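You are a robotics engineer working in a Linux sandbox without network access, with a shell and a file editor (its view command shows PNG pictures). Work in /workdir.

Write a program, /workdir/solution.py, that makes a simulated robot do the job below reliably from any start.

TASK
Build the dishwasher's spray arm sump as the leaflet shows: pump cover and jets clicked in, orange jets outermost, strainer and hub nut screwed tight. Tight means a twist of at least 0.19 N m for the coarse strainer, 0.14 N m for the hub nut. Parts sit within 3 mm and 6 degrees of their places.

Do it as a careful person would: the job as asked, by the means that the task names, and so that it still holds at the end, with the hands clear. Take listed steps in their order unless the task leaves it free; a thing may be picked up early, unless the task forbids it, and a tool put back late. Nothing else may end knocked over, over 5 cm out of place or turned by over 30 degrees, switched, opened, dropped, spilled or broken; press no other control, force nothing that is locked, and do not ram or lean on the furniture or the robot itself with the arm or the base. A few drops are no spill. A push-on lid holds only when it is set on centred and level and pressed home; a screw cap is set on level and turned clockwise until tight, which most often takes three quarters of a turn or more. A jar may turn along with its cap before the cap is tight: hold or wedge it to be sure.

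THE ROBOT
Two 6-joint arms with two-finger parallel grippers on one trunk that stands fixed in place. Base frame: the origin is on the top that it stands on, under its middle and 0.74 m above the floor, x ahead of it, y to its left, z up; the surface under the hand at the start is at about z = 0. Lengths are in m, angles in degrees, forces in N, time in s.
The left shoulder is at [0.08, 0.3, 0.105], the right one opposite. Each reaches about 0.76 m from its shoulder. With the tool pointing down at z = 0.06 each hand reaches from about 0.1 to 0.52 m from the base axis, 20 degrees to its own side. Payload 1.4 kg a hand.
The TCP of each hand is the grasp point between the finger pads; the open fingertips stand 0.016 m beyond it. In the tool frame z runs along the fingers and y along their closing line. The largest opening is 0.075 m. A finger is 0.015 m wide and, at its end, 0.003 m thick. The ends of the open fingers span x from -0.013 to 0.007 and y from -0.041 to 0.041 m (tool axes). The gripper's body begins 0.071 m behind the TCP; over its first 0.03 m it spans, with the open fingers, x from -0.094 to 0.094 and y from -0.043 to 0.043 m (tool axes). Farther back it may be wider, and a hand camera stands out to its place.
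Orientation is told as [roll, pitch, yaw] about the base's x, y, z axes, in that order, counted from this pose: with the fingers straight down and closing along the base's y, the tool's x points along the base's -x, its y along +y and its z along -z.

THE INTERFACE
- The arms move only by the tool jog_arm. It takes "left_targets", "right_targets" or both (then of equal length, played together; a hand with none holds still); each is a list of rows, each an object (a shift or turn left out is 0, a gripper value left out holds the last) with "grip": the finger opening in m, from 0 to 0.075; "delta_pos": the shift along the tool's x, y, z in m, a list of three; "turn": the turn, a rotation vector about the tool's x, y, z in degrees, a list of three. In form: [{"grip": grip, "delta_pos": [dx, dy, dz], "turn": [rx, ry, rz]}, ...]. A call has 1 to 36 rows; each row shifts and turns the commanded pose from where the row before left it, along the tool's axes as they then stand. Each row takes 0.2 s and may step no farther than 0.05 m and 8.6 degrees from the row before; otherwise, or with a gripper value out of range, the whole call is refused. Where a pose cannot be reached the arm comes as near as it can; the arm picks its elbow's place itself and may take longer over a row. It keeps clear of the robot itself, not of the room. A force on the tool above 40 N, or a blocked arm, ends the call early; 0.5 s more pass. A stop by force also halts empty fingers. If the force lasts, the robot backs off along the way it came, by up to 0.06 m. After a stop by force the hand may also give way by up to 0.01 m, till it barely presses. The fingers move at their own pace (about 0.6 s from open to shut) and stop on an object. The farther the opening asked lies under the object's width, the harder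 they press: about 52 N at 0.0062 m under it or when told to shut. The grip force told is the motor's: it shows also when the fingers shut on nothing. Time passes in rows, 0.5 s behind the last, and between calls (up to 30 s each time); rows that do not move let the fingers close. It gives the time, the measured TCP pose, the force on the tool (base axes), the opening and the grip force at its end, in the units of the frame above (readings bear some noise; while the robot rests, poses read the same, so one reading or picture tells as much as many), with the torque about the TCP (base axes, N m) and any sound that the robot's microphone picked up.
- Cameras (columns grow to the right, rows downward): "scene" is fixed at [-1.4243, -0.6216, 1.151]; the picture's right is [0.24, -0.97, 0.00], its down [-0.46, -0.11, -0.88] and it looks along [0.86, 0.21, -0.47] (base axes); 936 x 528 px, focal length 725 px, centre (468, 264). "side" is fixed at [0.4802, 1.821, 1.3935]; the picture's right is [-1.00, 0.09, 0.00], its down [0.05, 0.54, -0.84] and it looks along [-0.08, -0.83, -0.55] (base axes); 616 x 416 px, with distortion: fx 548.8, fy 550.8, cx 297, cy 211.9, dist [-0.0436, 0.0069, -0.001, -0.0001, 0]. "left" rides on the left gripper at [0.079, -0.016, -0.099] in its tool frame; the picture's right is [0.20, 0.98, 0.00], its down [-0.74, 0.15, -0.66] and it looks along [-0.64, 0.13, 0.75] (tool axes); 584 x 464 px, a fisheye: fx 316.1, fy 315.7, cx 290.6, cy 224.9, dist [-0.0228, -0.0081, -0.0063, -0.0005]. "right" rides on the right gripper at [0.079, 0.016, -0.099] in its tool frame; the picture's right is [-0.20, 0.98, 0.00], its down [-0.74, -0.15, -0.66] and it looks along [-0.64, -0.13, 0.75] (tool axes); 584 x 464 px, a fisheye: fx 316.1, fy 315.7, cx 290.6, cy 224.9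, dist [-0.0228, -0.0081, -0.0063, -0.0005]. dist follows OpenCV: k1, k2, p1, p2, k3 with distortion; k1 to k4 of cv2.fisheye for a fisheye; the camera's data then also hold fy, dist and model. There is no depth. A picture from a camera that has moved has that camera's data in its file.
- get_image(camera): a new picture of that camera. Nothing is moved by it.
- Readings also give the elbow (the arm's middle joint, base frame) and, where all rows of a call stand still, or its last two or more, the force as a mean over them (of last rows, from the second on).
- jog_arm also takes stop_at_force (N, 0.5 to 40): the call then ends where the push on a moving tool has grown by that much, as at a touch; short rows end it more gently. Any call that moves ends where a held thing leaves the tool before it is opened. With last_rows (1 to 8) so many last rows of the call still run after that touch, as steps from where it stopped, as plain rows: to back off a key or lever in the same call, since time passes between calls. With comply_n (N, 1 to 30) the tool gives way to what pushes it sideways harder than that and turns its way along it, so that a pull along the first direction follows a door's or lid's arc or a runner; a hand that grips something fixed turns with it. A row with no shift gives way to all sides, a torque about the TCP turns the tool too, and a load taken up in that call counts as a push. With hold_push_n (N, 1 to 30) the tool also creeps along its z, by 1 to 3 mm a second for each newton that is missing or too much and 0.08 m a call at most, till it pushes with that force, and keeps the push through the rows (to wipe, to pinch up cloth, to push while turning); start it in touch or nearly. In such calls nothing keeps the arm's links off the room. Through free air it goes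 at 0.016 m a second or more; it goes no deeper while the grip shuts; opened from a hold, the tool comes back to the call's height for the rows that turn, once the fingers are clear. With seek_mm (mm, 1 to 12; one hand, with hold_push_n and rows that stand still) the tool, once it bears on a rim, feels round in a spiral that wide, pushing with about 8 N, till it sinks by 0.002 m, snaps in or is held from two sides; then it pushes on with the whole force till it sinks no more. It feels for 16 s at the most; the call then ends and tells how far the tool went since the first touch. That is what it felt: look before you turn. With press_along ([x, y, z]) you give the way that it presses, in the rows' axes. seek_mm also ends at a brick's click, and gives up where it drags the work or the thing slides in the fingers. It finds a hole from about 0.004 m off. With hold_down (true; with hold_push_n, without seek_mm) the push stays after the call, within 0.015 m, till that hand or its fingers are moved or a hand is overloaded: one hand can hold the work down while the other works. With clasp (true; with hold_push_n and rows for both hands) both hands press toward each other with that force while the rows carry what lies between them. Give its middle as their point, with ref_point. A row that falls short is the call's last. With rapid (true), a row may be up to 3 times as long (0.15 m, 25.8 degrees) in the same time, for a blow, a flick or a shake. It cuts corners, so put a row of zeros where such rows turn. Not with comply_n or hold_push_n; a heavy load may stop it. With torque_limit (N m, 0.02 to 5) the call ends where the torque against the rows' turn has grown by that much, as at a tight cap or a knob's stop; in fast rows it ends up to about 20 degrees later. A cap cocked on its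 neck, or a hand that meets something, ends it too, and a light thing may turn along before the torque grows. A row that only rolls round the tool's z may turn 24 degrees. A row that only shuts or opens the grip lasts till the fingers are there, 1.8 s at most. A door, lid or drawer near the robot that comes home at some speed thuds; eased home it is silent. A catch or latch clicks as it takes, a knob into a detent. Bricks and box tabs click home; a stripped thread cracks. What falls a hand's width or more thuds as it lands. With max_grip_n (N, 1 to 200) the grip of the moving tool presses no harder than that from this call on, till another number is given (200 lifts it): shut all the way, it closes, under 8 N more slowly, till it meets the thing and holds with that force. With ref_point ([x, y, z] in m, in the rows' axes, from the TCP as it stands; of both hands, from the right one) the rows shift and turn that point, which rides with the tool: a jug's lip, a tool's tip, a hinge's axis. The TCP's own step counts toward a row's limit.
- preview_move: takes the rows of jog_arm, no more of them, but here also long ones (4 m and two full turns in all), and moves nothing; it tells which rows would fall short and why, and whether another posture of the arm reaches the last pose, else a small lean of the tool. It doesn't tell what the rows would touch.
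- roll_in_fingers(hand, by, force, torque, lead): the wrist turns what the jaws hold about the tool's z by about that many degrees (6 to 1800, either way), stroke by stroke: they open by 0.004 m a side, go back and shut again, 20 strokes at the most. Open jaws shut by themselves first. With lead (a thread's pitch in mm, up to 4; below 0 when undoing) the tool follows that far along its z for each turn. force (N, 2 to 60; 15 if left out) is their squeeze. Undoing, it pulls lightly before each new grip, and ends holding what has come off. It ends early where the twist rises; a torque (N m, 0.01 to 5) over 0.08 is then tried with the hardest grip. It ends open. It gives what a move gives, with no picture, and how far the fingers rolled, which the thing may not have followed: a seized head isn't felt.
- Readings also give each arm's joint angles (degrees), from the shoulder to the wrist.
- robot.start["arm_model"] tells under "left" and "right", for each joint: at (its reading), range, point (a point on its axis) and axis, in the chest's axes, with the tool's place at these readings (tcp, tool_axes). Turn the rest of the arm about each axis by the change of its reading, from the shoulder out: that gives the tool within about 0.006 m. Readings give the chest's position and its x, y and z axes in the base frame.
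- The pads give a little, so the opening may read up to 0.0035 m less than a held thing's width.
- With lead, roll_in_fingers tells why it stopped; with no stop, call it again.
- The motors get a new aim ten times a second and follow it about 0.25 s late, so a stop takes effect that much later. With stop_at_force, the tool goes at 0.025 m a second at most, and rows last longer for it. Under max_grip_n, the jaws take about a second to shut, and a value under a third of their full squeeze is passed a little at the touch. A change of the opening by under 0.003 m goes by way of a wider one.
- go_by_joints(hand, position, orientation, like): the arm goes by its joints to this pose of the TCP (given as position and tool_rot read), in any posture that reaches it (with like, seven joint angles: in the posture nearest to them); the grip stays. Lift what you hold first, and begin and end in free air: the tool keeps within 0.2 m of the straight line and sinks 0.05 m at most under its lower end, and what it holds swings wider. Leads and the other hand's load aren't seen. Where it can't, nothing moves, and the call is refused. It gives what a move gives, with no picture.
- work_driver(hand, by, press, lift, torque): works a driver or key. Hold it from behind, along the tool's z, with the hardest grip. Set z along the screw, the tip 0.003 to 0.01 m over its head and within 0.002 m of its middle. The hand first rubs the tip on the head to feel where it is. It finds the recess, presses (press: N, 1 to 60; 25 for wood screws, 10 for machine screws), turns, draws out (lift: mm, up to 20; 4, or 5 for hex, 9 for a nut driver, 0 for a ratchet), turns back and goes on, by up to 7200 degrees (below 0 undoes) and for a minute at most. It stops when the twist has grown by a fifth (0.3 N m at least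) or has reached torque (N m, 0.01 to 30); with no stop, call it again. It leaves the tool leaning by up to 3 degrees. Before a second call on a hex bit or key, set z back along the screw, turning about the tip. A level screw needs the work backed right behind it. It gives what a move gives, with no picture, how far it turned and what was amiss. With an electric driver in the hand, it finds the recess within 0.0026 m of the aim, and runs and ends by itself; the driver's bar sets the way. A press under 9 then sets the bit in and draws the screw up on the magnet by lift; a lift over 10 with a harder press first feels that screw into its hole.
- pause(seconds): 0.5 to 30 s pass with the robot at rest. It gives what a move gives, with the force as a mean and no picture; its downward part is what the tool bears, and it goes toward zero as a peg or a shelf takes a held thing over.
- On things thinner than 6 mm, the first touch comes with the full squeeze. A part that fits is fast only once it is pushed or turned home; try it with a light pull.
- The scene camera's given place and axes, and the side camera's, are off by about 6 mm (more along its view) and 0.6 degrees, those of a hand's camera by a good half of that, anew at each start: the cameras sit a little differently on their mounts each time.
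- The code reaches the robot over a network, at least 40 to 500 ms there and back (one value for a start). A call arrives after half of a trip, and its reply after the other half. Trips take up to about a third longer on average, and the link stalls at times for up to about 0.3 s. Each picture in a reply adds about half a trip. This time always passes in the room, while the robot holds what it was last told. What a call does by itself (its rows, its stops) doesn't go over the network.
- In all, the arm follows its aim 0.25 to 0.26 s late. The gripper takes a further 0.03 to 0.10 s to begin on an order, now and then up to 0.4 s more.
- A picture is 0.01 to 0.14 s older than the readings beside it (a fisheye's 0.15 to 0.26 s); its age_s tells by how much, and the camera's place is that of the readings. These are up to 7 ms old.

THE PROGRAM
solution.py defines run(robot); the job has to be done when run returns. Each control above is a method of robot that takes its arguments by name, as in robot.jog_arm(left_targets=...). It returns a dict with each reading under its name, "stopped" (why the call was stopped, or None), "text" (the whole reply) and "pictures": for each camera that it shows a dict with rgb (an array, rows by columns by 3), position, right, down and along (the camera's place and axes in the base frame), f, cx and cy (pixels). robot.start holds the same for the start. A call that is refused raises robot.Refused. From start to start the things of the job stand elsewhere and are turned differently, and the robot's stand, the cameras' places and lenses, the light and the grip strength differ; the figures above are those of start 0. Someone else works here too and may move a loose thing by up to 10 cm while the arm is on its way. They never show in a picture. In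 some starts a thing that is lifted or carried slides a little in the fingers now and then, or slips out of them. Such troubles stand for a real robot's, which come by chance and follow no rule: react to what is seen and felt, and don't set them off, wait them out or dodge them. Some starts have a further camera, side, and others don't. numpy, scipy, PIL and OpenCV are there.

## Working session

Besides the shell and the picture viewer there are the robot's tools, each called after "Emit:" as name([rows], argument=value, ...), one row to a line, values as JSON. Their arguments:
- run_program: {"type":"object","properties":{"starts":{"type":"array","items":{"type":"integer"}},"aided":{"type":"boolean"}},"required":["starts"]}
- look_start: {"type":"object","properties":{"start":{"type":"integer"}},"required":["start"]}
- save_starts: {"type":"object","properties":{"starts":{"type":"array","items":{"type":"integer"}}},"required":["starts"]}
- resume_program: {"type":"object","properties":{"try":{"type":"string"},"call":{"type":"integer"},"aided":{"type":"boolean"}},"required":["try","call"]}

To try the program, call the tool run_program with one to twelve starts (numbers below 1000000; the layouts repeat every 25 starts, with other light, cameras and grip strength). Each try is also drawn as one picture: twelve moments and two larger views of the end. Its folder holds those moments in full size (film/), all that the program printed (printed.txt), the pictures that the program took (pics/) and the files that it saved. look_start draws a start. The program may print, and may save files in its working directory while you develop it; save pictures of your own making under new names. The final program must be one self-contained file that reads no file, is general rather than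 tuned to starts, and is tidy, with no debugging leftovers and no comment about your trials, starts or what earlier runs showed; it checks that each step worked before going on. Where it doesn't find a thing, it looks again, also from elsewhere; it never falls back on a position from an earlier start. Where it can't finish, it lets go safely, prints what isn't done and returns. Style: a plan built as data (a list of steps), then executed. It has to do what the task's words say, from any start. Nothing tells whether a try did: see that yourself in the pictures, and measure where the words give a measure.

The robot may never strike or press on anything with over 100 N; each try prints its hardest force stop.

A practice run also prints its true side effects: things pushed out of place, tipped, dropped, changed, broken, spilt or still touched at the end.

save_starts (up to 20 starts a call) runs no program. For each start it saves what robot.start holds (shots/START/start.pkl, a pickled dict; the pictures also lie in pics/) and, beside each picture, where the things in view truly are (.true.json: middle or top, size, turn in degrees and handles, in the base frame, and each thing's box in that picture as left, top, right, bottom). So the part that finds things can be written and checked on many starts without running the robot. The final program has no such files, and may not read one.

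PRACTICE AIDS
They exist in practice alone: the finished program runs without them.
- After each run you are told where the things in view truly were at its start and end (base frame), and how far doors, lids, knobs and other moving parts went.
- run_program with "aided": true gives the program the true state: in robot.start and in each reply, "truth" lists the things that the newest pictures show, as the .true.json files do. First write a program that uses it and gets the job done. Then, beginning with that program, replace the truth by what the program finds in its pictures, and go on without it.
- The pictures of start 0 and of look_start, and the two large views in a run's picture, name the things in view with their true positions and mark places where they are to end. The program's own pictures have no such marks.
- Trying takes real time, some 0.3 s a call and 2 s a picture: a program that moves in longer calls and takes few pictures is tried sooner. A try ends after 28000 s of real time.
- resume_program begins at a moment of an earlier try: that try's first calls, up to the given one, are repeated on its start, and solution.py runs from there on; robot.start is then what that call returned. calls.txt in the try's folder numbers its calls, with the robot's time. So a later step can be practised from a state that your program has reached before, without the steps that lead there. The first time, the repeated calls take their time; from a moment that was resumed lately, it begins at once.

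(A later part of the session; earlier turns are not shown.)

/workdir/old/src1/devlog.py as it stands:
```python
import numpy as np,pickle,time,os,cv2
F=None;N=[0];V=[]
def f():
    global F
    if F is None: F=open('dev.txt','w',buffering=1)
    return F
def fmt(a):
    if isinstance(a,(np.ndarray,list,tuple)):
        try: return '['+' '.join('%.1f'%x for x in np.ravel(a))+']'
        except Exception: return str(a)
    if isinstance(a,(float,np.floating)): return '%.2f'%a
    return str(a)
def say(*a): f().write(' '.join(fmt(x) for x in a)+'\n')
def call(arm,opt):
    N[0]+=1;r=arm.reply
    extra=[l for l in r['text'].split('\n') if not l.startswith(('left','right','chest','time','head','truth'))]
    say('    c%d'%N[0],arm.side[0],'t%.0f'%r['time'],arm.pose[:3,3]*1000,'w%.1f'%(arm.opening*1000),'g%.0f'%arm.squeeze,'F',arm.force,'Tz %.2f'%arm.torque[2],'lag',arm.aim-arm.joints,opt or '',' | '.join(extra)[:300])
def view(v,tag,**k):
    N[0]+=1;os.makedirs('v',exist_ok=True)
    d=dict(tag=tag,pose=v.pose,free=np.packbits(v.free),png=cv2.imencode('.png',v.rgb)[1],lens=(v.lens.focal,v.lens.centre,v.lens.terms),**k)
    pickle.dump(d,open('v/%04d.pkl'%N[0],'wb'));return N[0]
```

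```bash
cd /workdir; cat src/f_arm.py
```

```text
from h_room import *  # DEV
from e_chain import *  # DEV
import devlog  # DEV


SLACK = 5


class Trouble(Exception):
    """A step has not worked."""


class Drift:
    """A Kalman filter for how far the hand truly lies from where its motors read it.

    The error is a twist, made up of the arm's mounting and, for each joint, an offset, a wave over
    its travel, a sag, its backlash and a remainder that is forgotten as the joint moves on.
    """

    MOUNTING = [0.008, 0.012, 0.003, *np.radians([0.4, 0.4, 1.5])]
    PER_JOINT = np.radians([1.2, 0.7, 0.7, 0.5, 0.1, 0.22])

    def __init__(self, chain, joints):
        self.chain, self.joints, self.play = chain, joints, np.zeros(6)
        spread = np.append(self.MOUNTING, np.repeat(self.PER_JOINT, 6))
        self.state, self.covariance = np.zeros(len(spread)), np.diag(spread ** 2)
        self.state[-12:-6] = np.radians([-0.12, 0, 0, -0.08, -0.12, -0.08])

    def effects(self, joints, play):
        pose, points, axes = self.chain.posture(joints)
        twists = np.hstack([np.cross(points, axes), axes]).T
        lever = np.cross(points[4] - points, -Z)
        angles = np.radians(joints)
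        terms = (1, np.sin(angles), np.cos(angles), (lever * axes).sum(1) / 0.3, play, 1)
        return np.hstack([np.eye(6)] + [twists * term for term in terms])

    def error(self, joints, play=None):
        return screw(self.effects(joints, self.play if play is None else play) @ self.state)

    def ways(self):
        effects = self.effects(self.joints, self.play)
        floor = freedom(self.chain.pose(self.joints)[:3, 3], 0.0007, 0.15)
        return np.linalg.cholesky(effects @ self.covariance @ effects.T + floor.T @ floor).T

    def moved(self, joints):
        change, self.joints = joints - self.joints, joints
        self.play = np.clip(self.play + change / 0.15, -1, 1)
        kept = np.ones(len(self.state))
        kept[-6:] = np.exp(-(np.abs(change) + 0.3 * np.abs(change).max() + 0.2) / 20)
        self.state *= kept
        self.covariance *= np.outer(kept, kept)
        self.covariance += np.diag(1 - kept ** 2) * self.PER_JOINT[-1] ** 2

    def observe(self, error, ways):
        turn = np.radians(spin_of(error))
        twist = np.append(error[:3, 3] - np.cross(turn, error[:3, 3]) / 2, turn)
        effects = self.effects(self.joints, self.play)
        spread = effects @ self.covariance @ effects.T + ways.T @ ways
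        gain = np.linalg.solve(spread, effects @ self.covariance).T
        self.state += gain @ (twist - effects @ self.state)
        self.covariance -= gain @ spread @ gain.T
        self.covariance = (self.covariance + self.covariance.T) / 2


class Arm:
    """Moves one arm to true poses, making up for its joints' friction and its readings' error."""

    ROW_SHIFT, ROW_TURN, ROWS = 0.048, 8.4, 36
    GIVE = np.degrees(1 / np.array([80, 80, 80, 10, 10, 10]))

    def __init__(self, robot, side):
        self.robot, self.side = robot, side
        self.chain = Chain(robot.start["arm_model"][side], robot.start["chest position"])
        self.drift = Drift(self.chain, self.chain.home)
        self.read(robot.start)
        self.lost_aim()
        self.friction = np.array([0.45, 1.0, 0.9, 0.9, 0.7, 1.0])
        self.given_mount = inverse(self.chain.pose(self.joints)) @ camera_pose(robot.start["pictures"][side])
        self.mount = self.given_mount

    # -- what the arm knows about itself

    def read(self, reply):
        self.note(tool_reading(reply, self.side))
        self.opening = reply[self.side + "_gripper_width"]
        self.force = np.array(reply.get(self.side + "_mean force", reply[self.side + "_contact_force"]))
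        self.torque = np.array(reply[self.side + "_wrist_torque"])
        self.reply = reply

    def note(self, read_pose):
        self.joints = self.chain.solve(read_pose)
        self.drift.moved(self.joints)
        self.reckon()

    def reckon(self):
        self.pose = self.drift.error(self.joints) @ self.chain.pose(self.joints)

    def correct(self, true_pose, ways):
        self.drift.observe(true_pose @ inverse(self.chain.pose(self.joints)), ways)
        self.reckon()

    def solve(self, goal):
        """The joint readings at which the hand truly is at the goal."""
        joints = self.chain.solve(goal)
        for _ in range(3):
            joints = self.chain.solve(inverse(self.drift.error(joints)) @ goal)
        return joints

    def points(self, opening=None):
        return hand_points(self.side, round((self.opening if opening is None else opening) / MM))

    def picture(self):
        """A new view in the tool's frame, with the gripper masked."""
        reply = self.robot.get_image(camera=self.side)
        self.truth = reply.get("truth")  # DEV
        view = View(reply["pictures"][self.side])
        self.note(view.pose @ inverse(self.given_mount))
        view.pose = self.mount
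        cover_up(view, gripper_pieces(round(self.opening / MM)))
        return view

    def find_mount(self, picture):
        """Finds how the camera sits on the hand, from the fingers' outline."""
        view = View(picture)
        view.pose = self.given_mount
        match = search(view, finger_shape(self.opening), np.eye(4), freedom(view.eye, 0.004, 0.3))
        if match.support > 0.55:
            self.mount = inverse(match.pose) @ self.given_mount
        return match.support > 0.55

    # -- moving

    def send(self, aims, grip=None, rest=0, **options):
        """Commands a run of joint aims, at least one row for each. Tells if nothing stopped it."""
        rows, pose = [], self.chain.pose(self.aim)
        for aim in aims:
            start, end = pose, self.chain.pose(aim)
            distance, angle = gap(start, end)
            count = int(max(distance / self.ROW_SHIFT, angle / self.ROW_TURN)) + 1
            for index in range(count):
                before, pose = pose, between(start, end, (index + 1) / count)
                step = inverse(before) @ pose
                rows.append({"delta_pos": step[:3, 3].tolist(), "turn": spin_of(step).tolist()})
            self.aim = aim
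        rows += [{} for _ in range(rest)]
        if grip is not None:
            rows[0]["grip"] = float(np.clip(grip, 0, OPEN))
        for first in range(0, len(rows), self.ROWS):
            targets = {self.side + "_targets": rows[first:first + self.ROWS]}
            self.read(self.robot.jog_arm(**targets, **options))
            devlog.call(self, options)  # DEV
            if self.reply["stopped"]:
                self.lost_aim()
                return False
        return True

    def lost_aim(self):
        """After the robot has moved by itself, the command is best taken to be the reading."""
        self.aim, self.way = self.joints.copy(), np.zeros(6)

    def follow(self, poses, grip=None, rest=1, free=True, **options):
        """Leads the hand through poses, each joint pulled ahead by as much as its friction takes."""
        aims, last, before = [], self.joints, self.way
        anchor, aim = self.joints, self.aim
        for pose in poses:
            joints = np.clip(self.solve(pose), self.chain.low + 1.5, self.chain.high - 1.5)
            moving = np.abs(joints - anchor) > 0.06
            self.way = np.where(moving, np.sign(joints - anchor), self.way)
            anchor = np.where(moving, joints, anchor)
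            aim = np.where(moving, joints + self.way * self.friction, aim)
            aims.append(aim)
        if not self.send(aims, grip, rest, **options):
            return False
        if free:
            short = joints - self.joints
            slid = (np.abs(self.joints - last) > 0.3) & (np.abs(short) < 2.5)
            turned = slid & (self.way * before < 0) & (np.abs(joints - last) < 10)
            self.friction = np.clip(self.friction + 0.15 * short * self.way * turned, 0.2, 1.5)
            self.aim = np.where(slid, self.joints + self.way * self.friction, self.aim)
        return True

    def move(self, goal, step=0.02, **options):
        return self.follow(straight(self.pose, goal, step), **options)

    def lean_on(self, point, force):
        """Pulls each joint as far past its aim as a force through this point bends it."""
        _, points, axes = self.chain.posture(self.joints)
        bent = (np.cross(point - points, force) * axes).sum(1) * self.GIVE
        return self.send(np.linspace(self.aim, self.aim + bent, 7)[1:], rest=2)

    def ease(self):
        """Takes the aim back to where the joints stand, so that the hand presses on nothing."""
        self.send(np.linspace(self.aim, self.joints, 3)[1:])
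        self.way = np.zeros(6)

    def grip(self, opening, force=200):
        self.send([], opening, rest=1, max_grip_n=force)

    def ladder(self, pose):
        """Poses a centimetre apart straight above this one, leaning outward where they must."""
        tip, across = carry(pose, Z * TIP), heading(self.chain.solve(pose)[0] + 90)
        leaning = np.array([turn_about(tip, -across * lean) @ pose for lean in range(0, 70, 2)])
        rungs, wanted = [pose], min(SLACK, self.chain.slack(pose))
        for rise in np.arange(0.01, 0.3 - tip[2], 0.01):
            leaning = leaning[np.argmax(self.chain.slack(shifted(leaning, Z * rise)) >= wanted):]
            if self.chain.slack(shifted(leaning[0], Z * rise)) < wanted:
                break
            rungs.append(shifted(leaning[0], Z * rise))
        return np.array(rungs)

    def sweep(self, start, end, step, turn):
        """The poses after the start when all joints go evenly to the end."""
        first, last = self.chain.solve(start), self.chain.solve(end)
        poses = self.chain.pose(np.linspace(first, last, 9))
        distance, angle = np.max([gap(*pair) for pair in zip(poses, poses[1:])], axis=0) * 8
        return self.chain.pose(np.linspace(first, last, int(max(distance / step, angle / turn)) + 2)[1:])

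    def route(self, goal, room, points):
        """The lowest way up, across and down to the goal that keeps the points clear, or None."""
        ladders = [self.ladder(self.pose), self.ladder(goal)]
        tips = [carry(ladder, Z[None] * TIP)[:, 0, 2] for ladder in ladders]
        for wanted, height in product((20, 13, 6), np.arange(0, 0.31, 0.01)):
            up, down = (ladder[:np.searchsorted(tip, height) + 1] for ladder, tip in zip(ladders, tips))
            if room.clearance(np.array([up[-1], down[-1]]), points).min() < wanted:
                continue
            if room.clearance(self.sweep(up[-1], down[-1], 0.012, 3), points).min() >= wanted:
                across = self.sweep(up[-1], down[-1], 0.035, 7)
                return [*up[:0:-3][::-1], up[-1], *across, down[-1], *down[:-1:2][::-1]]
        return None


def straight(start, goal, step):
    distance, angle = gap(start, goal)
    count = int(max(distance / step, angle / 6)) + 1
    return [between(start, goal, (index + 1) / count) for index in range(count)]
```

```bash
cd /workdir; cat src/g_parts.py src/i_kinds.py
```

```text
from b_shapes import *  # DEV


# ---------------------------------------------------------------- the sump and its parts

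# The sump's frame has its origin on the table under the tub's middle, y along the board.
BOARD, RIM, FLOOR = 18, 75, 22
BOARD_LOW, BOARD_HIGH = (-207.8, -364.3), (91.2, 403.7)
PUMP, VALVE_SEAT, WELL, POST = (5.3, -68.3), (-39.7, -3.1), (-9.7, 74.3), (32.4, 0.1)
SHOULDER, STUD = 110.5, 144
JET_HOLDERS = [(x, y) for x in (-165.9, -107.9) for y in (-195.3, -243.3, -291.3)]
JET_HOLES = (52, 92, 132)


def tub_shape():
    shape = Shape().solid((-80, -125, BOARD), (80, 125, FLOOR)).solid((-88, -75, BOARD), (-80, 75, 26))
    outer, inner = rectangle(79.7, 124.9), rectangle(76.7, 121.9)
    for index, side in enumerate((-Y, X, Y, -X)):
        ends, trim = (index, (index + 1) % 4), 6 * np.cross(Z, side)
        for corners, z, faces, paint, crease in (
                (outer, RIM, (Z, side), GREY, LIGHT), (inner, RIM, (Z, -side), LIGHT, LIGHT),
                (outer, BOARD, (side, -Z), GREY, None)):
            start, end = (np.append(corners[i], z) for i in ends)
            shape.line(start + trim, end - trim, *faces, paint, crease)
        wall = np.array([(*outer[ends[0]], BOARD), (*inner[ends[1]], RIM)])
        shape.solid(wall.min(0), wall.max(0))
    for at, z, radius, bore in ((PUMP, 36.1, 23.8, 20.3), (VALVE_SEAT, 43.1, 11.1, 6),
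                                (WELL, 51.2, 33.25, 29.95)):
        shape.circle(radius, z, LIGHT, at).hole(bore, z, at).tube(radius, FLOOR, z, at, bore)
    shape.circle(1.7, 39.8, LIGHT, PUMP)
    return shape.lathe([(16, FLOOR), (16, SHOULDER), (8, SHOULDER), (8, STUD)], EITHER, POST, crease=LIGHT)


def board_shape():
    middle, half = np.add(BOARD_HIGH, BOARD_LOW) / 2, np.subtract(BOARD_HIGH, BOARD_LOW) / 2
    shape = Shape().prism(rectangle(*half, middle), 0, BOARD, EITHER, step=8, foot=False)
    for at in JET_HOLDERS:
        shape.tube(10, BOARD, 30, at)
    shape.tube(10, BOARD, 33, (-107.9, -340)).solid((-188, -348, BOARD), (-148, -328, 26))
    return shape.solid((*BOARD_LOW, -10), (*BOARD_HIGH, BOARD))


def behind_board_shape():
    """The space behind the board is left to the leaflet and the tray."""
    shape = Shape().solid((BOARD_HIGH[0], -700, 0), (400, -225, 40))
    for level in range(9):
        shape.solid((117 + 12 * level, -195, 0), (400, 260, 30 * (level + 1)))
    return shape


# Each part's frame has its origin under its middle and z upward, as the part is to sit.

def valve_shape():
    return Shape().lathe([(3, 0), (5, 4), (5, 14.2), (9.65, 14.2), (9.65, 26.2), (8.2, 28.6)], RED)


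def impeller_shape():
    shape = Shape().lathe([(17.25, 0), (17.25, 3.1)], GREEN).tube(11, 3, 10)
    return shape.lathe([(7.4, 12), (7.4, 24)], GREEN).hole(3, 24).hole(3, 0, up=-1)


def cover_shape():
    shape = Shape().lathe([(27.8, 0), (27.8, 23), (26.4, 27.6)], WHITE, crease=LIGHT)
    return shape.hole(24.5, 0, up=-1)


def screen_shape():
    shape = Shape().prism(rectangle(119, 74), 0, 3, GREY, GREY, foot=False)
    shape.hole(30.45, 3, (-73.9, -10.2), GREY, GREY).hole(18, 3, (0, 31.5), GREY, GREY)
    shape.prism(rectangle(24.7, 5.2, (13.2, -30.3)), 3, 24.5, DARK, EITHER, step=3)
    for low, high in (((-119, -74), (-104, 74)), ((-104, -74), (-43, -41)), ((-104, 20), (-43, 74)),
                      ((-43, -74), (-18, 74)), ((-18, -74), (18, 13)), ((-18, 50), (18, 74)),
                      ((18, -74), (119, 74))):
        shape.solid((*low, 0), (*high, 3))
    return shape.solid((-11.5, -35.5, 3), (37.9, -25.1, 24.5))


def filter_shape():
    shape = Shape().lathe([(28.05, 0), (28.05, 62.2)], YELLOW, bore=25, crease=LIGHT)
    return shape.hole(24.95, 62.2).hole(24.95, 0, up=-1)


def strainer_shape():
    shape = Shape().lathe([(22.5, 0), (22.5, 39.7), (27.7, 39.7), (27.7, 43.3)], BLACK)
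    shape.prism(rectangle(20.4, 5.6), 43.3, 60.3, BLACK, EITHER, step=2, foot=False)
    return shape.solid((-20.4, -5.6, 43.3), (20.4, 5.6, 60.3))


def washer_shape():
    shape = Shape().lathe([(16.1, 0), (16.1, 3.7)], WHITE, bore=8.9, crease=LIGHT)
    return shape.hole(8.9, 3.7, paint=WHITE).hole(8.9, 0, paint=WHITE, up=-1)


def spray_arm_shape():
    half = [(150, 9.3), (144, 14.4), (4, 22.1), (-4, 22.1), (-144, 14.4), (-150, 9.3)]
    shape = Shape().prism(half + [(-x, -y) for x, y in half], 0, 16.2, WHITE, step=5).hole(8.9, 16.2)
    for side in (-1, 1):
        for x in JET_HOLES:
            shape.hole(5.4, 16.2, (side * x, 0))
        for near in range(0, 150, 25):
            width, ends = 21 - near / 19, sorted([side * near, side * (near + 25)])
            shape.solid((ends[0], -width, 0), (ends[1], width, 16.2))
    return shape


def nut_shape():
    return Shape().lathe([(16.1, 0), (16.1, 18.4), (14.1, 21.8)], BLACK).hole(8.5, 0, up=-1)


def jet_shape(paint):
    return Shape().lathe([(5, 0), (5, 8), (7.7, 8), (7.7, 18.4), (5.8, 22)], paint)


def cup_shape():
    shape = Shape().lathe([(27.5, 0), (27.5, 85)], EITHER, bore=26, crease=LIGHT)
    return shape.hole(26, 85)


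def bottle_shape():
    shape = Shape().lathe([(21, 0), (21, 80), (17, 88), (11.5, 93)], EITHER)
    return shape.lathe([(11.5, 93), (11.5, 107), (7, 107), (7, 117)], BLACK)
from g_parts import *  # DEV
from f_arm import *  # DEV


# ---------------------------------------------------------------- kinds of things, and the plan

ALL_ROUND, ANY_LEAN = range(0, 360, 15), range(-180, 180, 5)


@dataclass(eq=False)
class Pinch:
    """A place to hold a part by: the point between the pads, the width there, how far the
    fingertips pass it, and the yaws and leans of the hand that the part's own body allows."""
    centre: tuple
    width: float
    depth: float
    yaws: tuple = ALL_ROUND
    leans: range = ANY_LEAN

    def __post_init__(self):
        self.centre, self.width = np.array(self.centre) * MM, self.width * MM
        self.opening = min(OPEN, self.width + 0.014)
        self.yaw, self.lean = np.array(list(product(self.yaws, self.leans))).T
        turns = about(2, self.yaw) @ FINGERS_DOWN @ about(1, -self.lean)
        self.tools = frame(self.centre, turns) @ frame(Z * (self.depth * MM - TIP))


@dataclass(eq=False)
class Kind:
    """The period is the turn about its own axis after which it looks the same, 0 if it is round."""
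    name: str
    shape: Shape
    pinches: tuple = ()
    squeeze: float = 30
    period: float = 0

    def __post_init__(self):
        self.pieces = [np.vstack([piece, filled(piece, 0.012)]) for piece in self.shape.pieces()
                       if self.pinches]
        corners = np.vstack(self.shape.pieces())
        self.corners, self.height = corners, corners[:, 2].max()
        self.middle = Z * self.height / 2


@dataclass(eq=False)
class Thing:
    kind: Kind
    pose: np.ndarray
    placed: bool = False

    @property
    def solid(self):
        return self.kind.shape, self.pose

    @property
    def middle(self):
        return carry(self.pose, self.kind.middle)


TUB, JIG, BEHIND = Kind("tub", tub_shape()), Kind("board", board_shape()), Kind("back", behind_board_shape())
CUP, BOTTLE = Kind("cup", cup_shape()), Kind("bottle", bottle_shape())
VALVE = Kind("check valve", valve_shape(), [Pinch((0, 0, 22), 19.3, 3)], 20)
IMPELLER = Kind("impeller", impeller_shape(), [Pinch((0, 0, 19.5), 14, 3, leans=range(-60, 61, 5)),
                                               Pinch((0, 0, 2), 34.5, 3)], 20)
COVER = Kind("pump cover", cover_shape(), [Pinch((0, 0, 16), 55.2, 6)], 40)
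SCREEN = Kind("steel screen", screen_shape(), [
    Pinch((13.2, -30.3, 16), 50, 6, (90, 270), range(-35, 41, 5)),
    Pinch((13.2, -30.3, 16), 10, 6, (0, 180), range(-35, 41, 5))], 200, 360)
FILTER = Kind("fine filter", filter_shape(), [Pinch((0, 0, 55), 56.1, 4)])
STRAINER = Kind("coarse strainer", strainer_shape(), [
    Pinch((0, 0, 54), 11.2, 5, (0, 180), range(-45, 66, 5)),
    Pinch((0, 0, 54), 40.8, 5, (90, 270), range(-45, 66, 5)),
    Pinch((0, 0, 20), 45, 5, leans=[*range(-120, -64, 5), *range(65, 121, 5)])], 40, 180)
WASHER = Kind("thrust washer", washer_shape(), [Pinch((0, 0, 2), 32.2, 3)], 20)
SPRAY_ARM = Kind("spray arm", spray_arm_shape(), [Pinch((0, 0, 9.5), 44.2, 4, (0, 180), range(-40, 46, 5))],
                 200, 180)
SPRAY_ARM_ENDS = [Pinch((x, 0, 10), 32.3, 4, (0, 180), range(-30, 46, 5)) for x in (-112, 112)]
NUT = Kind("hub nut", nut_shape(), [Pinch((0, 0, 12), 32.2, 4)], 30)
BLUE_JET, ORANGE_JET = (Kind(name, jet_shape(paint), [Pinch((0, 0, 16), 15.4, 3)], 40)
                        for name, paint in (("blue jet", BLUE), ("orange jet", ORANGE)))


@dataclass
class Step:
    """What is done with a part, and where its foot belongs, in mm in the frame of the thing that
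    it goes on. At each of the gates, heights over the seat, the hand stops and looks."""
    action: str
    kind: Kind
    on: Kind
    seat: tuple
    gates: tuple = ()
    push: float = 6
    yaws: tuple = ALL_ROUND
    short: float = 2.5
    torque: float = 0
    rest: float = 0


PLAN = [
    Step("insert", VALVE, TUB, (*VALVE_SEAT, 30.5), (26, 16)),
    Step("insert", IMPELLER, TUB, (*PUMP, 26), (27, 17)),
    Step("click", COVER, TUB, (*PUMP, 29), (28, 16), push=18),
    Step("insert", SCREEN, TUB, (0, 0, 68), (90, 50, 22, 11), yaws=(-90,), short=4),
    Step("insert", FILTER, TUB, (*WELL, 26), (58, 48, 29)),
    Step("screw", STRAINER, FILTER, (0, 0, 22), (54, 44), short=12, torque=0.19, rest=3),
    Step("insert", WASHER, TUB, (*POST, SHOULDER), (48, 38), short=8, rest=7),
    Step("insert", SPRAY_ARM, TUB, (*POST, SHOULDER + 4), (44, 34)),
    Step("align", SPRAY_ARM, TUB, (*POST, SHOULDER + 4), yaws=(90,)),
    Step("screw", NUT, TUB, (*POST, SHOULDER + 20.5), (27, 17), short=12, torque=0.14, rest=3),
    *(Step("click", ORANGE_JET if hole == JET_HOLES[-1] else BLUE_JET, SPRAY_ARM, (side * hole, 0, 8.2),
           (22, 12), push=15) for hole in JET_HOLES for side in (1, -1)),
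    Step("align", SPRAY_ARM, TUB, (*POST, SHOULDER + 4), yaws=(90,)),
]
```

```bash
cd /workdir; cat src/j_bench.py src/k_hand.py
```

```text
from i_kinds import *  # DEV
from devlog import say  # DEV


# ---------------------------------------------------------------- keeping track of things

class Bench:
    """The things on the table and the one in the hand, as the hand's camera has seen them."""

    def __init__(self, arm, things):
        self.arm, self.things = arm, things
        self.held = self.pinch = self.hold = self.first_hold = None

    def one(self, kind):
        return next(thing for thing in self.things if thing.kind is kind)

    def solids(self, *without):
        return [thing.solid for thing in self.things if thing not in (*without, self.held)]

    def room(self, *without):
        return Room(self.solids(*without))

    def look(self, *unsure):
        """Takes a picture, and from it learns how the held part sits and where the hand is."""
        arm, view = self.arm, self.arm.picture()
        if self.held:
            self.see_hold(view)
            cover_up(view, [carry(self.hold, piece) for piece in self.held.kind.pieces])
        view.pose = arm.pose @ arm.mount
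        marks = [thing for thing in self.things
                 if thing not in (*unsure, self.held) and (thing.placed or thing.kind.pinches and not self.held)]
        scene = Group([thing.solid for thing in marks], self.solids(*marks))
        match = search(view, scene, np.eye(4), 1.5 * arm.drift.ways(), keep=2)
        before = arm.pose  # DEV
        if match.support > 0.5 and match.count > 40:
            arm.correct(inverse(match.pose) @ arm.pose, match.spread)
        view.pose = arm.pose @ arm.mount
        if self.held:
            self.held.pose = arm.pose @ self.hold
        n = devlog.view(view, self, match)  # DEV
        say('  look', n, match.support, int(match.count), 'moved', (arm.pose - before)[:3, 3] * 1000, spin_of(arm.pose @ inverse(before)), 'resid', (inverse(match.pose) @ before - arm.pose)[:3, 3] * 1000, devlog.truth(arm, self.held))  # DEV
        return view

    def take(self, thing, pinch, closing):
        """The jaws have shut on a part; they have centred it and turned it square to the pads."""
        hold = inverse(self.arm.pose) @ thing.pose
        centre = carry(hold, pinch.centre)
        hold = shifted(turn_about(centre, swing(hold[:3, :3] @ closing, Y)) @ hold, -Y * centre[1])
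        self.held, self.pinch, self.hold, self.first_hold = thing, pinch, hold, hold
        thing.placed = False

    def see_hold(self, view):
        shape, centre = self.held.kind.shape, carry(self.first_hold, self.pinch.centre)
        others = [(Group(self.solids()), inverse(self.arm.pose))]
        snug = freedom(centre, (0.0015, 0.0004, 0.001), (0.7, 2, 0.7))
        loose = freedom(centre, (0.006, 0.0006, 0.006), (1.5, 12, 1.5))
        match = refine([view], shape, self.first_hold, snug, others)
        slid = search(view, shape, self.first_hold, loose, others)
        if slid.count > 1.15 * match.count + 3 and slid.support > match.support:
            match, self.first_hold = slid, slid.pose
            say('  SLID')  # DEV
        say('  hold', match.support, int(match.count), slid.support, int(slid.count), 'centre', carry(match.pose, self.pinch.centre) * 1000, 'turn', spin_of(match.pose @ inverse(self.first_hold)))  # DEV
        if match.support > 0.3:
            self.hold = match.pose

    def sight(self, thing, view, shift, tilt, yaw, rise=0.001):
        """Brings a thing's pose up to date, if the view shows it within these bounds."""
        ways = np.vstack([freedom(thing.middle, (shift, shift, rise), (tilt, tilt, yaw)),
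                          self.arm.drift.ways()])
        match = search(view, thing.kind.shape, thing.pose, ways, [(Group(self.solids(thing)), np.eye(4))])
        say('  sight', thing.kind.name, match.support, int(match.count), 'by', (carry(match.pose, thing.kind.middle) - thing.middle) * 1000, spin_of(match.pose @ inverse(thing.pose)), 'at', carry(match.pose, thing.kind.middle) * 1000, devlog.truth(self.arm, thing))  # DEV
        seen = match.support > 0.45 and match.count > 12
        if seen:
            self.put(thing, match.pose)
        return seen

    def put(self, thing, pose):
        for other in self.things:
            if thing.kind is SPRAY_ARM and other.kind in (BLUE_JET, ORANGE_JET) and other.placed:
                other.pose = pose @ inverse(thing.pose) @ other.pose
        thing.pose = pose
from j_bench import *  # DEV


# ---------------------------------------------------------------- handling parts

BACK = frame(-Z * 0.03)
STROKE_STEP, LONGEST_STROKE = 15, 180


class Hand:
    """Chooses grasps, and picks up, carries, pushes, turns and lets go of parts."""

    def __init__(self, arm, bench):
        self.arm, self.bench = arm, bench

    # -- what the hand can do

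    def rate(self, tools, pinch, room, rise=0):
        """How well the hand fits at each of these poses; minus infinity where it does not."""
        _, first, copies = np.unique(np.rint(tools.reshape(-1, 16) * 1e4).astype(int), axis=0,
                                     return_index=True, return_inverse=True)
        poses = tools.reshape(-1, 4, 4)[first]
        slack = np.min([self.arm.chain.slack(each)
                        for each in (poses, poses @ BACK, shifted(poses, Z * rise))], axis=0)
        fits = (slack > SLACK) & (poses[:, 2, 2] < -0.3)
        poses, opened, shut = poses[fits], self.arm.points(pinch.opening), self.arm.points(pinch.width)
        ends = [points[points[:, 2] > TIP - 0.012] for points in (opened, shut)]
        tips = room.clearance(poses, np.vstack(ends))
        body = np.minimum(room.clearance(poses, opened[opened[:, 2] <= TIP - 0.012]),
                          room.clearance(poses @ BACK, opened))
        score = np.full(len(fits), -np.inf)
        score[fits] = np.where((tips >= 0) & (body >= 2),
                               20 + np.minimum(body, 13) + np.minimum(tips, 6) + np.minimum(slack[fits], 14) / 2
                               + 12 * -poses[:, 2, 2] - 12 * np.abs(poses[:, 2, 1]), -np.inf)
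        return score[copies.ravel()].reshape(tools.shape[:-2])

    def stroke(self, tools, pinch, room, pivot, sense):
        """How many degrees the hand can turn about an upright axis from each of these poses."""
        turns = np.array([turn_about(pivot, Z * sense * angle)
                          for angle in range(STROKE_STEP, LONGEST_STROKE + 1, STROKE_STEP)])
        fits = np.isfinite(self.rate(turns[:, None] @ tools, pinch, room))
        return np.cumprod(fits, axis=0).sum(0) * STROKE_STEP

    # -- moving

    def go(self, poses, **options):
        if not self.arm.follow(poses, **options):
            raise Trouble("the arm was stopped: " + str(self.arm.reply["stopped"]))
        self.check_grip()

    def move(self, goal, step=0.01, **options):
        self.go(straight(self.arm.pose, goal, step), **options)

    def check_grip(self):
        if self.bench.held and self.arm.opening < self.bench.pinch.width - 0.006:
            raise Trouble(f"the {self.bench.held.kind.name} has left the fingers")

    def travel(self, goal, opening=None):
        arm, bench = self.arm, self.bench
        points = arm.points(opening)
        if bench.held:
            points = np.vstack([points, carry(bench.hold, np.vstack(bench.held.kind.pieces))])
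        path = arm.route(goal, bench.room(), points)
        if path is None:
            raise Trouble("there is no clear way for the hand")
        self.go(path, grip=opening)

    # -- handling

    def grasp(self, thing, pinch, tool):
        """Goes to a part, looks where it is by now, and shuts the jaws on it."""
        arm, bench = self.arm, self.bench
        say('grasp', thing.kind.name, 'width', pinch.width * 1000, 'tool z', (thing.pose @ tool)[:3, 2] * 100, 'joints', arm.chain.solve(thing.pose @ tool))  # DEV
        ladder = arm.ladder(thing.pose @ tool @ BACK)
        self.travel(ladder[min(len(ladder) - 1, 6)], pinch.opening)
        if not bench.sight(thing, bench.look(thing), 0.004, 1.5, 4):
            raise Trouble(f"the {thing.kind.name} is not where it was")
        self.move(thing.pose @ tool @ frame(-Z * 0.018), 0.015)
        if not bench.sight(thing, bench.look(thing), 0.002, 1, 2):
            raise Trouble(f"the {thing.kind.name} is not where it was")
        for _ in range(3):
            self.move(thing.pose @ tool, 0.005)
            bench.sight(thing, bench.look(thing), 0.0005, 0.5, 1, 0.0005)
            off = carry(inverse(thing.pose @ tool) @ arm.pose, Z * TIP) - Z * TIP
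            say('  off', off * 1000)  # DEV
            if (np.abs(off) < (0.0018, 0.002, 0.0015)).all():
                break
        arm.grip(0, thing.kind.squeeze)
        if not -0.005 < arm.opening - pinch.width < 0.003:
            raise Trouble(f"the jaws have not shut on the {thing.kind.name}")
        bench.take(thing, pinch, tool[:3, 1])

    def lift(self, height):
        self.move(shifted(self.arm.pose, Z * height), 0.006, free=False)

    def seek(self, force):
        """Feels round for the hole under the held part, and presses the part into it."""
        arm = self.arm
        down = -arm.pose[2, :3]
        if arm.send([], rest=10, hold_push_n=force, press_along=down.tolist(), seek_mm=3):
            arm.lost_aim()
            if arm.follow(straight(arm.pose, shifted(arm.pose, -Z * 0.005), 0.002), free=False, stop_at_force=1):
                arm.aim = arm.solve(shifted(arm.pose, -Z * 0.012))
        self.check_grip()

    def turn(self, pivot, degrees, sink=0, **options):
        """Turns the held part about an upright axis. Tells if nothing stopped it."""
        start = shifted(self.arm.pose, -Z * sink)
        angles = np.linspace(0, degrees, int(abs(degrees) / 5) + 2)
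        done = self.arm.follow([turn_about(pivot, Z * angle) @ start for angle in angles], free=False, **options)
        self.bench.held.pose = self.arm.pose @ self.bench.hold
        return done

    def let_go(self):
        arm, bench = self.arm, self.bench
        bench.held.pose, bench.held = arm.pose @ bench.hold, None
        arm.ease()
        arm.grip(bench.pinch.opening)
        self.move(arm.pose @ BACK, 0.008)
```

```bash
cd /workdir; cat src/l_job.py src/devlog.py dev/t4.py dev/vw.py; cat dev/py
```

```text
from k_hand import *  # DEV


# ---------------------------------------------------------------- the job

class Job:
    ATTEMPTS = 1

    def __init__(self, robot):
        self.robot = robot
        self.arm, self.idle_arm = Arm(robot, "right"), Arm(robot, "left")
        body = Shape().tube(60, 0, 400)
        for arm in (self.arm, self.idle_arm):
            body.tube(57, 0, 145, arm.chain.base[:2] / MM)
        self.bench = Bench(self.arm, [Thing(Kind("robot", body), np.eye(4), True)])
        self.hand = Hand(self.arm, self.bench)

    def seats(self, step):
        return self.bench.one(step.on).pose @ frame(np.array(step.seat) * MM, about(2, np.array(step.yaws)))

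    def free_seats(self, step, room):
        """The seat in each of the yaws at which the part has room above it."""
        seats = self.seats(step)
        return seats[room.clearance(shifted(seats, Z * step.gates[0] * MM), np.vstack(step.kind.pieces)) >= 9]

    def best_grasp(self, thing, step):
        room, options = self.bench.room(thing), []
        seats = self.free_seats(step, room)
        for pinch in thing.kind.pinches:
            here = self.hand.rate(thing.pose @ pinch.tools, pinch, room, 0.015)
            tools, here = pinch.tools[here > 0], here[here > 0]
            if len(tools):
                there = self.hand.rate(seats[:, None] @ tools, pinch, room, step.gates[0] * MM).max(0)
                score = np.minimum(here, there) + (here + there) / 4
                options.append((score.max(), pinch, tools[score.argmax()]))
                say('  option', pinch.width * 1000, len(tools), (there > 0).sum(), here[score.argmax()], there[score.argmax()])  # DEV
        score, *grasp = max(options, key=lambda option: option[0], default=(0,))
        return grasp if score > 0 else None

    def fetch(self, step):
        thing = next(thing for thing in self.bench.things if thing.kind is step.kind and not thing.placed)
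        grasp = self.best_grasp(thing, step)
        if grasp is None:
            raise Trouble("no grasp")
        self.hand.grasp(thing, *grasp)
        self.hand.lift(0.015)
        self.bench.look()
        return thing

    def set_in(self, step):
        """Brings the held part over its seat, lowers it from gate to gate and feels it in."""
        arm, bench, hand = self.arm, self.bench, self.hand
        thing, base, room = bench.held, bench.one(step.on), bench.room()
        seats = self.free_seats(step, room)
        tools = seats @ inverse(bench.hold)
        score = hand.rate(tools, bench.pinch, room, step.gates[0] * MM)
        if step.torque:
            score += hand.stroke(tools, bench.pinch, room, seats[0, :3, 3], -1) / 20
        if score.max() < 0:
            raise Trouble(f"the {thing.kind.name} cannot be set in as it is held")
        seat = inverse(base.pose) @ seats[score.argmax()]
        say('seat', score.max(), 'joints', arm.chain.solve(tools[score.argmax()]))  # DEV

        def tool_at(height):
            return shifted(base.pose @ seat, Z * height * MM) @ inverse(bench.hold)

        def measure():
            view = bench.look(*([] if base.kind is TUB else [base]))
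            if base.kind is not TUB:
                bench.sight(base, view, 0.001, 0.5, 3)
            off = (thing.pose - base.pose @ seat)[:3, 3] / MM
            say('  seat off', off, spin_of(thing.pose @ inverse(base.pose @ seat)))  # DEV
            return np.hypot(*off[:2]), off[2]

        hand.travel(tool_at(step.gates[0]))
        measure()
        for gate in step.gates[1:]:
            for again in range(2):
                if again:
                    hand.move(tool_at(gate + 8), 0.005)
                hand.move(tool_at(gate), 0.004)
                if measure()[0] < 1.5:
                    break
        for _ in range(3):
            probe = max(gate - 11, 0)
            hand.move(tool_at(probe), 0.003, free=False)
            lag = (arm.pose - tool_at(probe))[2, 3]
            say('  probe lag', lag * 1000)  # DEV
            if lag > 0.003:
                arm.ease()
                hand.seek(step.push)
            else:
                hand.move(tool_at(step.rest - 3), 0.004, free=False)
                if step.action == "click":
                    arm.lean_on((base.pose @ seat)[:3, 3], -Z * step.push)
            arm.ease()
            gate = measure()[1] + 3
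            if gate - 3 < step.short:
                return
            hand.move(tool_at(gate + 8), 0.005)
            measure()
            hand.move(tool_at(gate), 0.004)
        raise Trouble(f"the {thing.kind.name} does not go in")

    def check_seated(self, thing, step):
        seats = self.seats(step)
        seat = seats[0] if len(seats) == 1 else frame(seats[0, :3, 3], about(2, bearing(thing.pose[:3, 0])))
        thing.pose = seat
        seen = self.bench.sight(thing, self.bench.look(thing), 0.001, 0.7, 2, 0.002)
        say('  SEATED' if seen else '  NOT SEEN', (thing.pose - seat)[:3, 3] * 1000)  # DEV
        thing.placed = True

    def insert(self, step):
        thing = self.fetch(step)
        self.set_in(step)
        self.hand.let_go()
        self.check_seated(thing, step)

    def click(self, step):
        self.insert(step)

    def best_stroke(self, thing, pinches, pivot, degrees):
        """The grasp from which a seated part can be turned by the most of so many degrees."""
        room, options = self.bench.room(thing), []
        for pinch in pinches:
            score = self.hand.rate(thing.pose @ pinch.tools, pinch, room)
            tools, score = pinch.tools[score > 0], score[score > 0]
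            if len(tools):
                reach = np.minimum(self.hand.stroke(thing.pose @ tools, pinch, room, pivot, np.sign(degrees)), abs(degrees))
                best = (reach + score).argmax()
                options.append((reach[best] + score[best], reach[best], pinch, tools[best]))
        _, reach, *grasp = max(options, key=lambda option: option[0], default=(0, 0))
        if not reach:
            raise Trouble(f"the hand has no room to turn the {thing.kind.name}")
        return reach * np.sign(degrees), grasp

    def screw(self, step):
        arm, bench, hand = self.arm, self.bench, self.hand
        thing = self.fetch(step)
        self.set_in(step)
        pivot = thing.pose[:3, 3]
        degrees = -hand.stroke(arm.pose[None], bench.pinch, bench.room(), pivot, -1)[0]
        stops = 0
        for _ in range(10):
            before = bearing(thing.pose[:3, 0])
            done = hand.turn(pivot, degrees, 0.003, torque_limit=step.torque + 0.1)
            bench.look()
            say('  STROKE', degrees, done, wrap(bearing(thing.pose[:3, 0]) - before), thing.pose[:3, 3] * 1000)  # DEV
            hand.let_go()
            stops += not done
            if stops == 2:
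                break
            bench.sight(thing, bench.look(thing), 0.001, 0.7, 6, 0.002)
            degrees, grasp = self.best_stroke(thing, thing.kind.pinches[:2], pivot, -LONGEST_STROKE)
            hand.grasp(thing, *grasp)
        self.check_seated(thing, step)

    def align(self, step):
        thing, seat = self.bench.one(step.kind), self.seats(step)[0]
        for _ in range(4):
            off = wrap(bearing(seat[:3, 0]) - bearing(thing.pose[:3, 0]), thing.kind.period)
            say('  align', off)  # DEV
            if abs(off) < 2:
                return
            degrees, grasp = self.best_stroke(thing, SPRAY_ARM_ENDS, seat[:3, 3], off)
            self.hand.grasp(thing, *grasp)
            self.hand.turn(seat[:3, 3], degrees)
            self.hand.let_go()
            thing.placed = True
            self.bench.sight(thing, self.bench.look(thing), 0.001, 0.7, 4)
        raise Trouble(f"the {thing.kind.name} does not stay in line")
import numpy as np,pickle,time,os,cv2
cv2.setNumThreads(1)
F=None;N=[0];V=[]
def f():
    global F
    if F is None: F=open('dev.txt','w',buffering=1)
    return F
def fmt(a):
    if isinstance(a,(np.ndarray,list,tuple)):
        try: return '['+' '.join('%.1f'%x for x in np.ravel(a))+']'
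        except Exception: return str(a)
    if isinstance(a,(float,np.floating)): return '%.2f'%a
    return str(a)
def say(*a): f().write(' '.join(fmt(x) for x in a)+'\n')
def call(arm,opt):
    N[0]+=1;r=arm.reply
    extra=[l for l in r['text'].split('\n') if not l.startswith(('left','right','chest','time','head','truth'))]
    say('    c%d'%N[0],arm.side[0],'t%.0f'%r['time'],arm.pose[:3,3]*1000,'w%.1f'%(arm.opening*1000),'g%.0f'%r[arm.side+'_grip_force'],'F',arm.force,'T[%.2f %.2f %.2f]'%tuple(arm.torque),'lag',arm.aim-arm.joints,{k:v for k,v in opt.items() if k!='press_along'} or '',' | '.join(extra)[:300])
def view(v,bench,match=None,**k):
    N[0]+=1;os.makedirs('v',exist_ok=True);a=bench.arm
    d=dict(pose=v.pose,free=np.packbits(v.free),png=cv2.imencode('.png',v.rgb)[1],lens=(v.lens.focal,v.lens.centre,v.lens.terms),tool=a.pose,opening=a.opening,mount=a.mount,joints=a.joints,truth=getattr(a,'truth',None),
      things=[(t.kind.name,t.pose,t.placed) for t in bench.things],held=bench.things.index(bench.held) if bench.held else None,hold=bench.hold,ways=a.drift.ways(),drift=(a.drift.state,a.drift.covariance,a.drift.play),**k)
    pickle.dump(d,open('v/%04d.pkl'%N[0],'wb'));return N[0]
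def truth(arm,thing):
    T=getattr(arm,'truth',None)
    if not thing or not isinstance(T,list): return ''
    key=thing.kind.name.split()[-1];c=[t for t in T if key in t['name']]
    if not c: return ''
    t=min(c,key=lambda t:np.linalg.norm(t['centre']-thing.middle))
    return 'TRUE %s tilt %s yaw %s err %s'%(fmt(np.array(t['centre'])*1000),t['tilt'],t['yaw'],fmt((thing.middle-t['centre'])*1000))
"""mechanics with known first poses"""
import sys;sys.path.insert(0,'/workdir/src')
from l_job import *
import json,glob,os,re,traceback
NAMES={'pump impeller':IMPELLER,'check valve':VALVE,'steel screen':SCREEN,'fine filter':FILTER,'thrust washer':WASHER,'new spray arm':SPRAY_ARM,'pump cover':COVER,'coarse strainer':STRAINER,'hub nut':NUT,'drive jet':ORANGE_JET,'wash jet':BLUE_JET}
J=frame((.4309,-.1597,0))
def oracle(n):
    T={}
    for f in glob.glob(f'/workdir/shots/{n%25}/pics/*.true.json'):
        for t in json.load(open(f))['things']: T[t['name'],tuple(t['centre'])]=t
    out=[Thing(k,J,True) for k in(TUB,JIG,BEHIND)]+[Thing(CUP,frame((.254,-.609,0))),Thing(BOTTLE,frame((.338,-.612,0)))]
    for t in T.values():
        if t['name'] in NAMES:
            k=NAMES[t['name']];out.append(Thing(k,frame(np.array(t['centre'])-k.middle,about(2,t['yaw']))))
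    return out
def park(job):
    a=job.idle_arm;up=a.ladder(a.pose)[3::3]
    a.follow([*up,*a.sweep(up[-1],a.chain.pose(np.array([35,-25,100,88,0,0.])),.04,7)])
def run(robot,n=None,first=0,last=99,state=None):
    if n is None: n=int(re.findall(r'start(\d+)',os.getcwd())[-1])
    job=Job(robot);b=job.bench;a=job.arm
    say('mount',a.find_mount(robot.start['pictures']['right']));b.things+=oracle(n);park(job)
    up=a.ladder(a.pose)[3::3];last_=up[-1];path=list(up)
    for f in(-50,-14):
        G=a.chain.pose(np.array([f,-5,78,90,25,-85.]));a.follow(path+list(a.sweep(last_,G,.04,7)));path=[];last_=G;b.look()
    for step in PLAN[first:last]:
        say('=====',step.action,step.kind.name)
        try: getattr(job,step.action)(step)
        except Trouble as t: say('TROUBLE',str(t));print('trouble',step.kind.name,t);break
        except Exception: say(traceback.format_exc());print(traceback.format_exc()[-600:]);break
"""vw.py run n n n ... : draws the believed things on logged views"""
from fit import *
from i_kinds import *
import i_kinds
from mont import mont
KINDS={k.name:k for k in vars(i_kinds).values() if isinstance(k,Kind)}
def R(s): return glob.glob('/workdir/runs/%s*'%s)[0]
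def things(v): return [Thing(KINDS[n],p,pl) if n in KINDS else None for n,p,pl in v.d['things']]
def show(v,s=1.3,plain=False,box=None,gamma=.8):
    T=things(v);h=v.d['held']
    sol=[t.solid for i,t in enumerate(T) if t and i!=h]
    im=draw(v,[] if plain else [(Group(sol),np.eye(4))],s,gamma=gamma)
    if h is not None and not plain:
        f=v.free.copy();v.free[:]=True;cover_up(v,[carry(v.d['tool'],p) for p in gripper_pieces(round(v.d['opening']/MM))])
        e=v.visible(*T[h].solid,[(Group(sol),np.eye(4))]);v.free=f
        if len(e.point):
            for p in v.project(carry(T[h].pose,e.point)): cv2.circle(im,tuple(int(round(((q+.5)*s-.5)*16)) for q in p),16,(255,0,255),-1,cv2.LINE_AA,4)
    if box: im=im[int(box[1]*s):int(box[3]*s),int(box[0]*s):int(box[2]*s)]
    return np.ascontiguousarray(im)
if __name__=='__main__':
    r=R(sys.argv[1]);a=sys.argv[2:];plain='p' in a;zoom='z' in a;ns=[int(x) for x in a if x.isdigit()]
    mont([show(lv(r,n),2.4 if zoom else 1.15,plain,(170,70,420,290) if zoom else None) for n in ns],3 if zoom and len(ns)>4 else 2,labels=ns)
#!/bin/bash
cd /workdir/dev; PYTHONPATH=$PYTHONPATH:/workdir/dev:/workdir/src exec python "$@"
```

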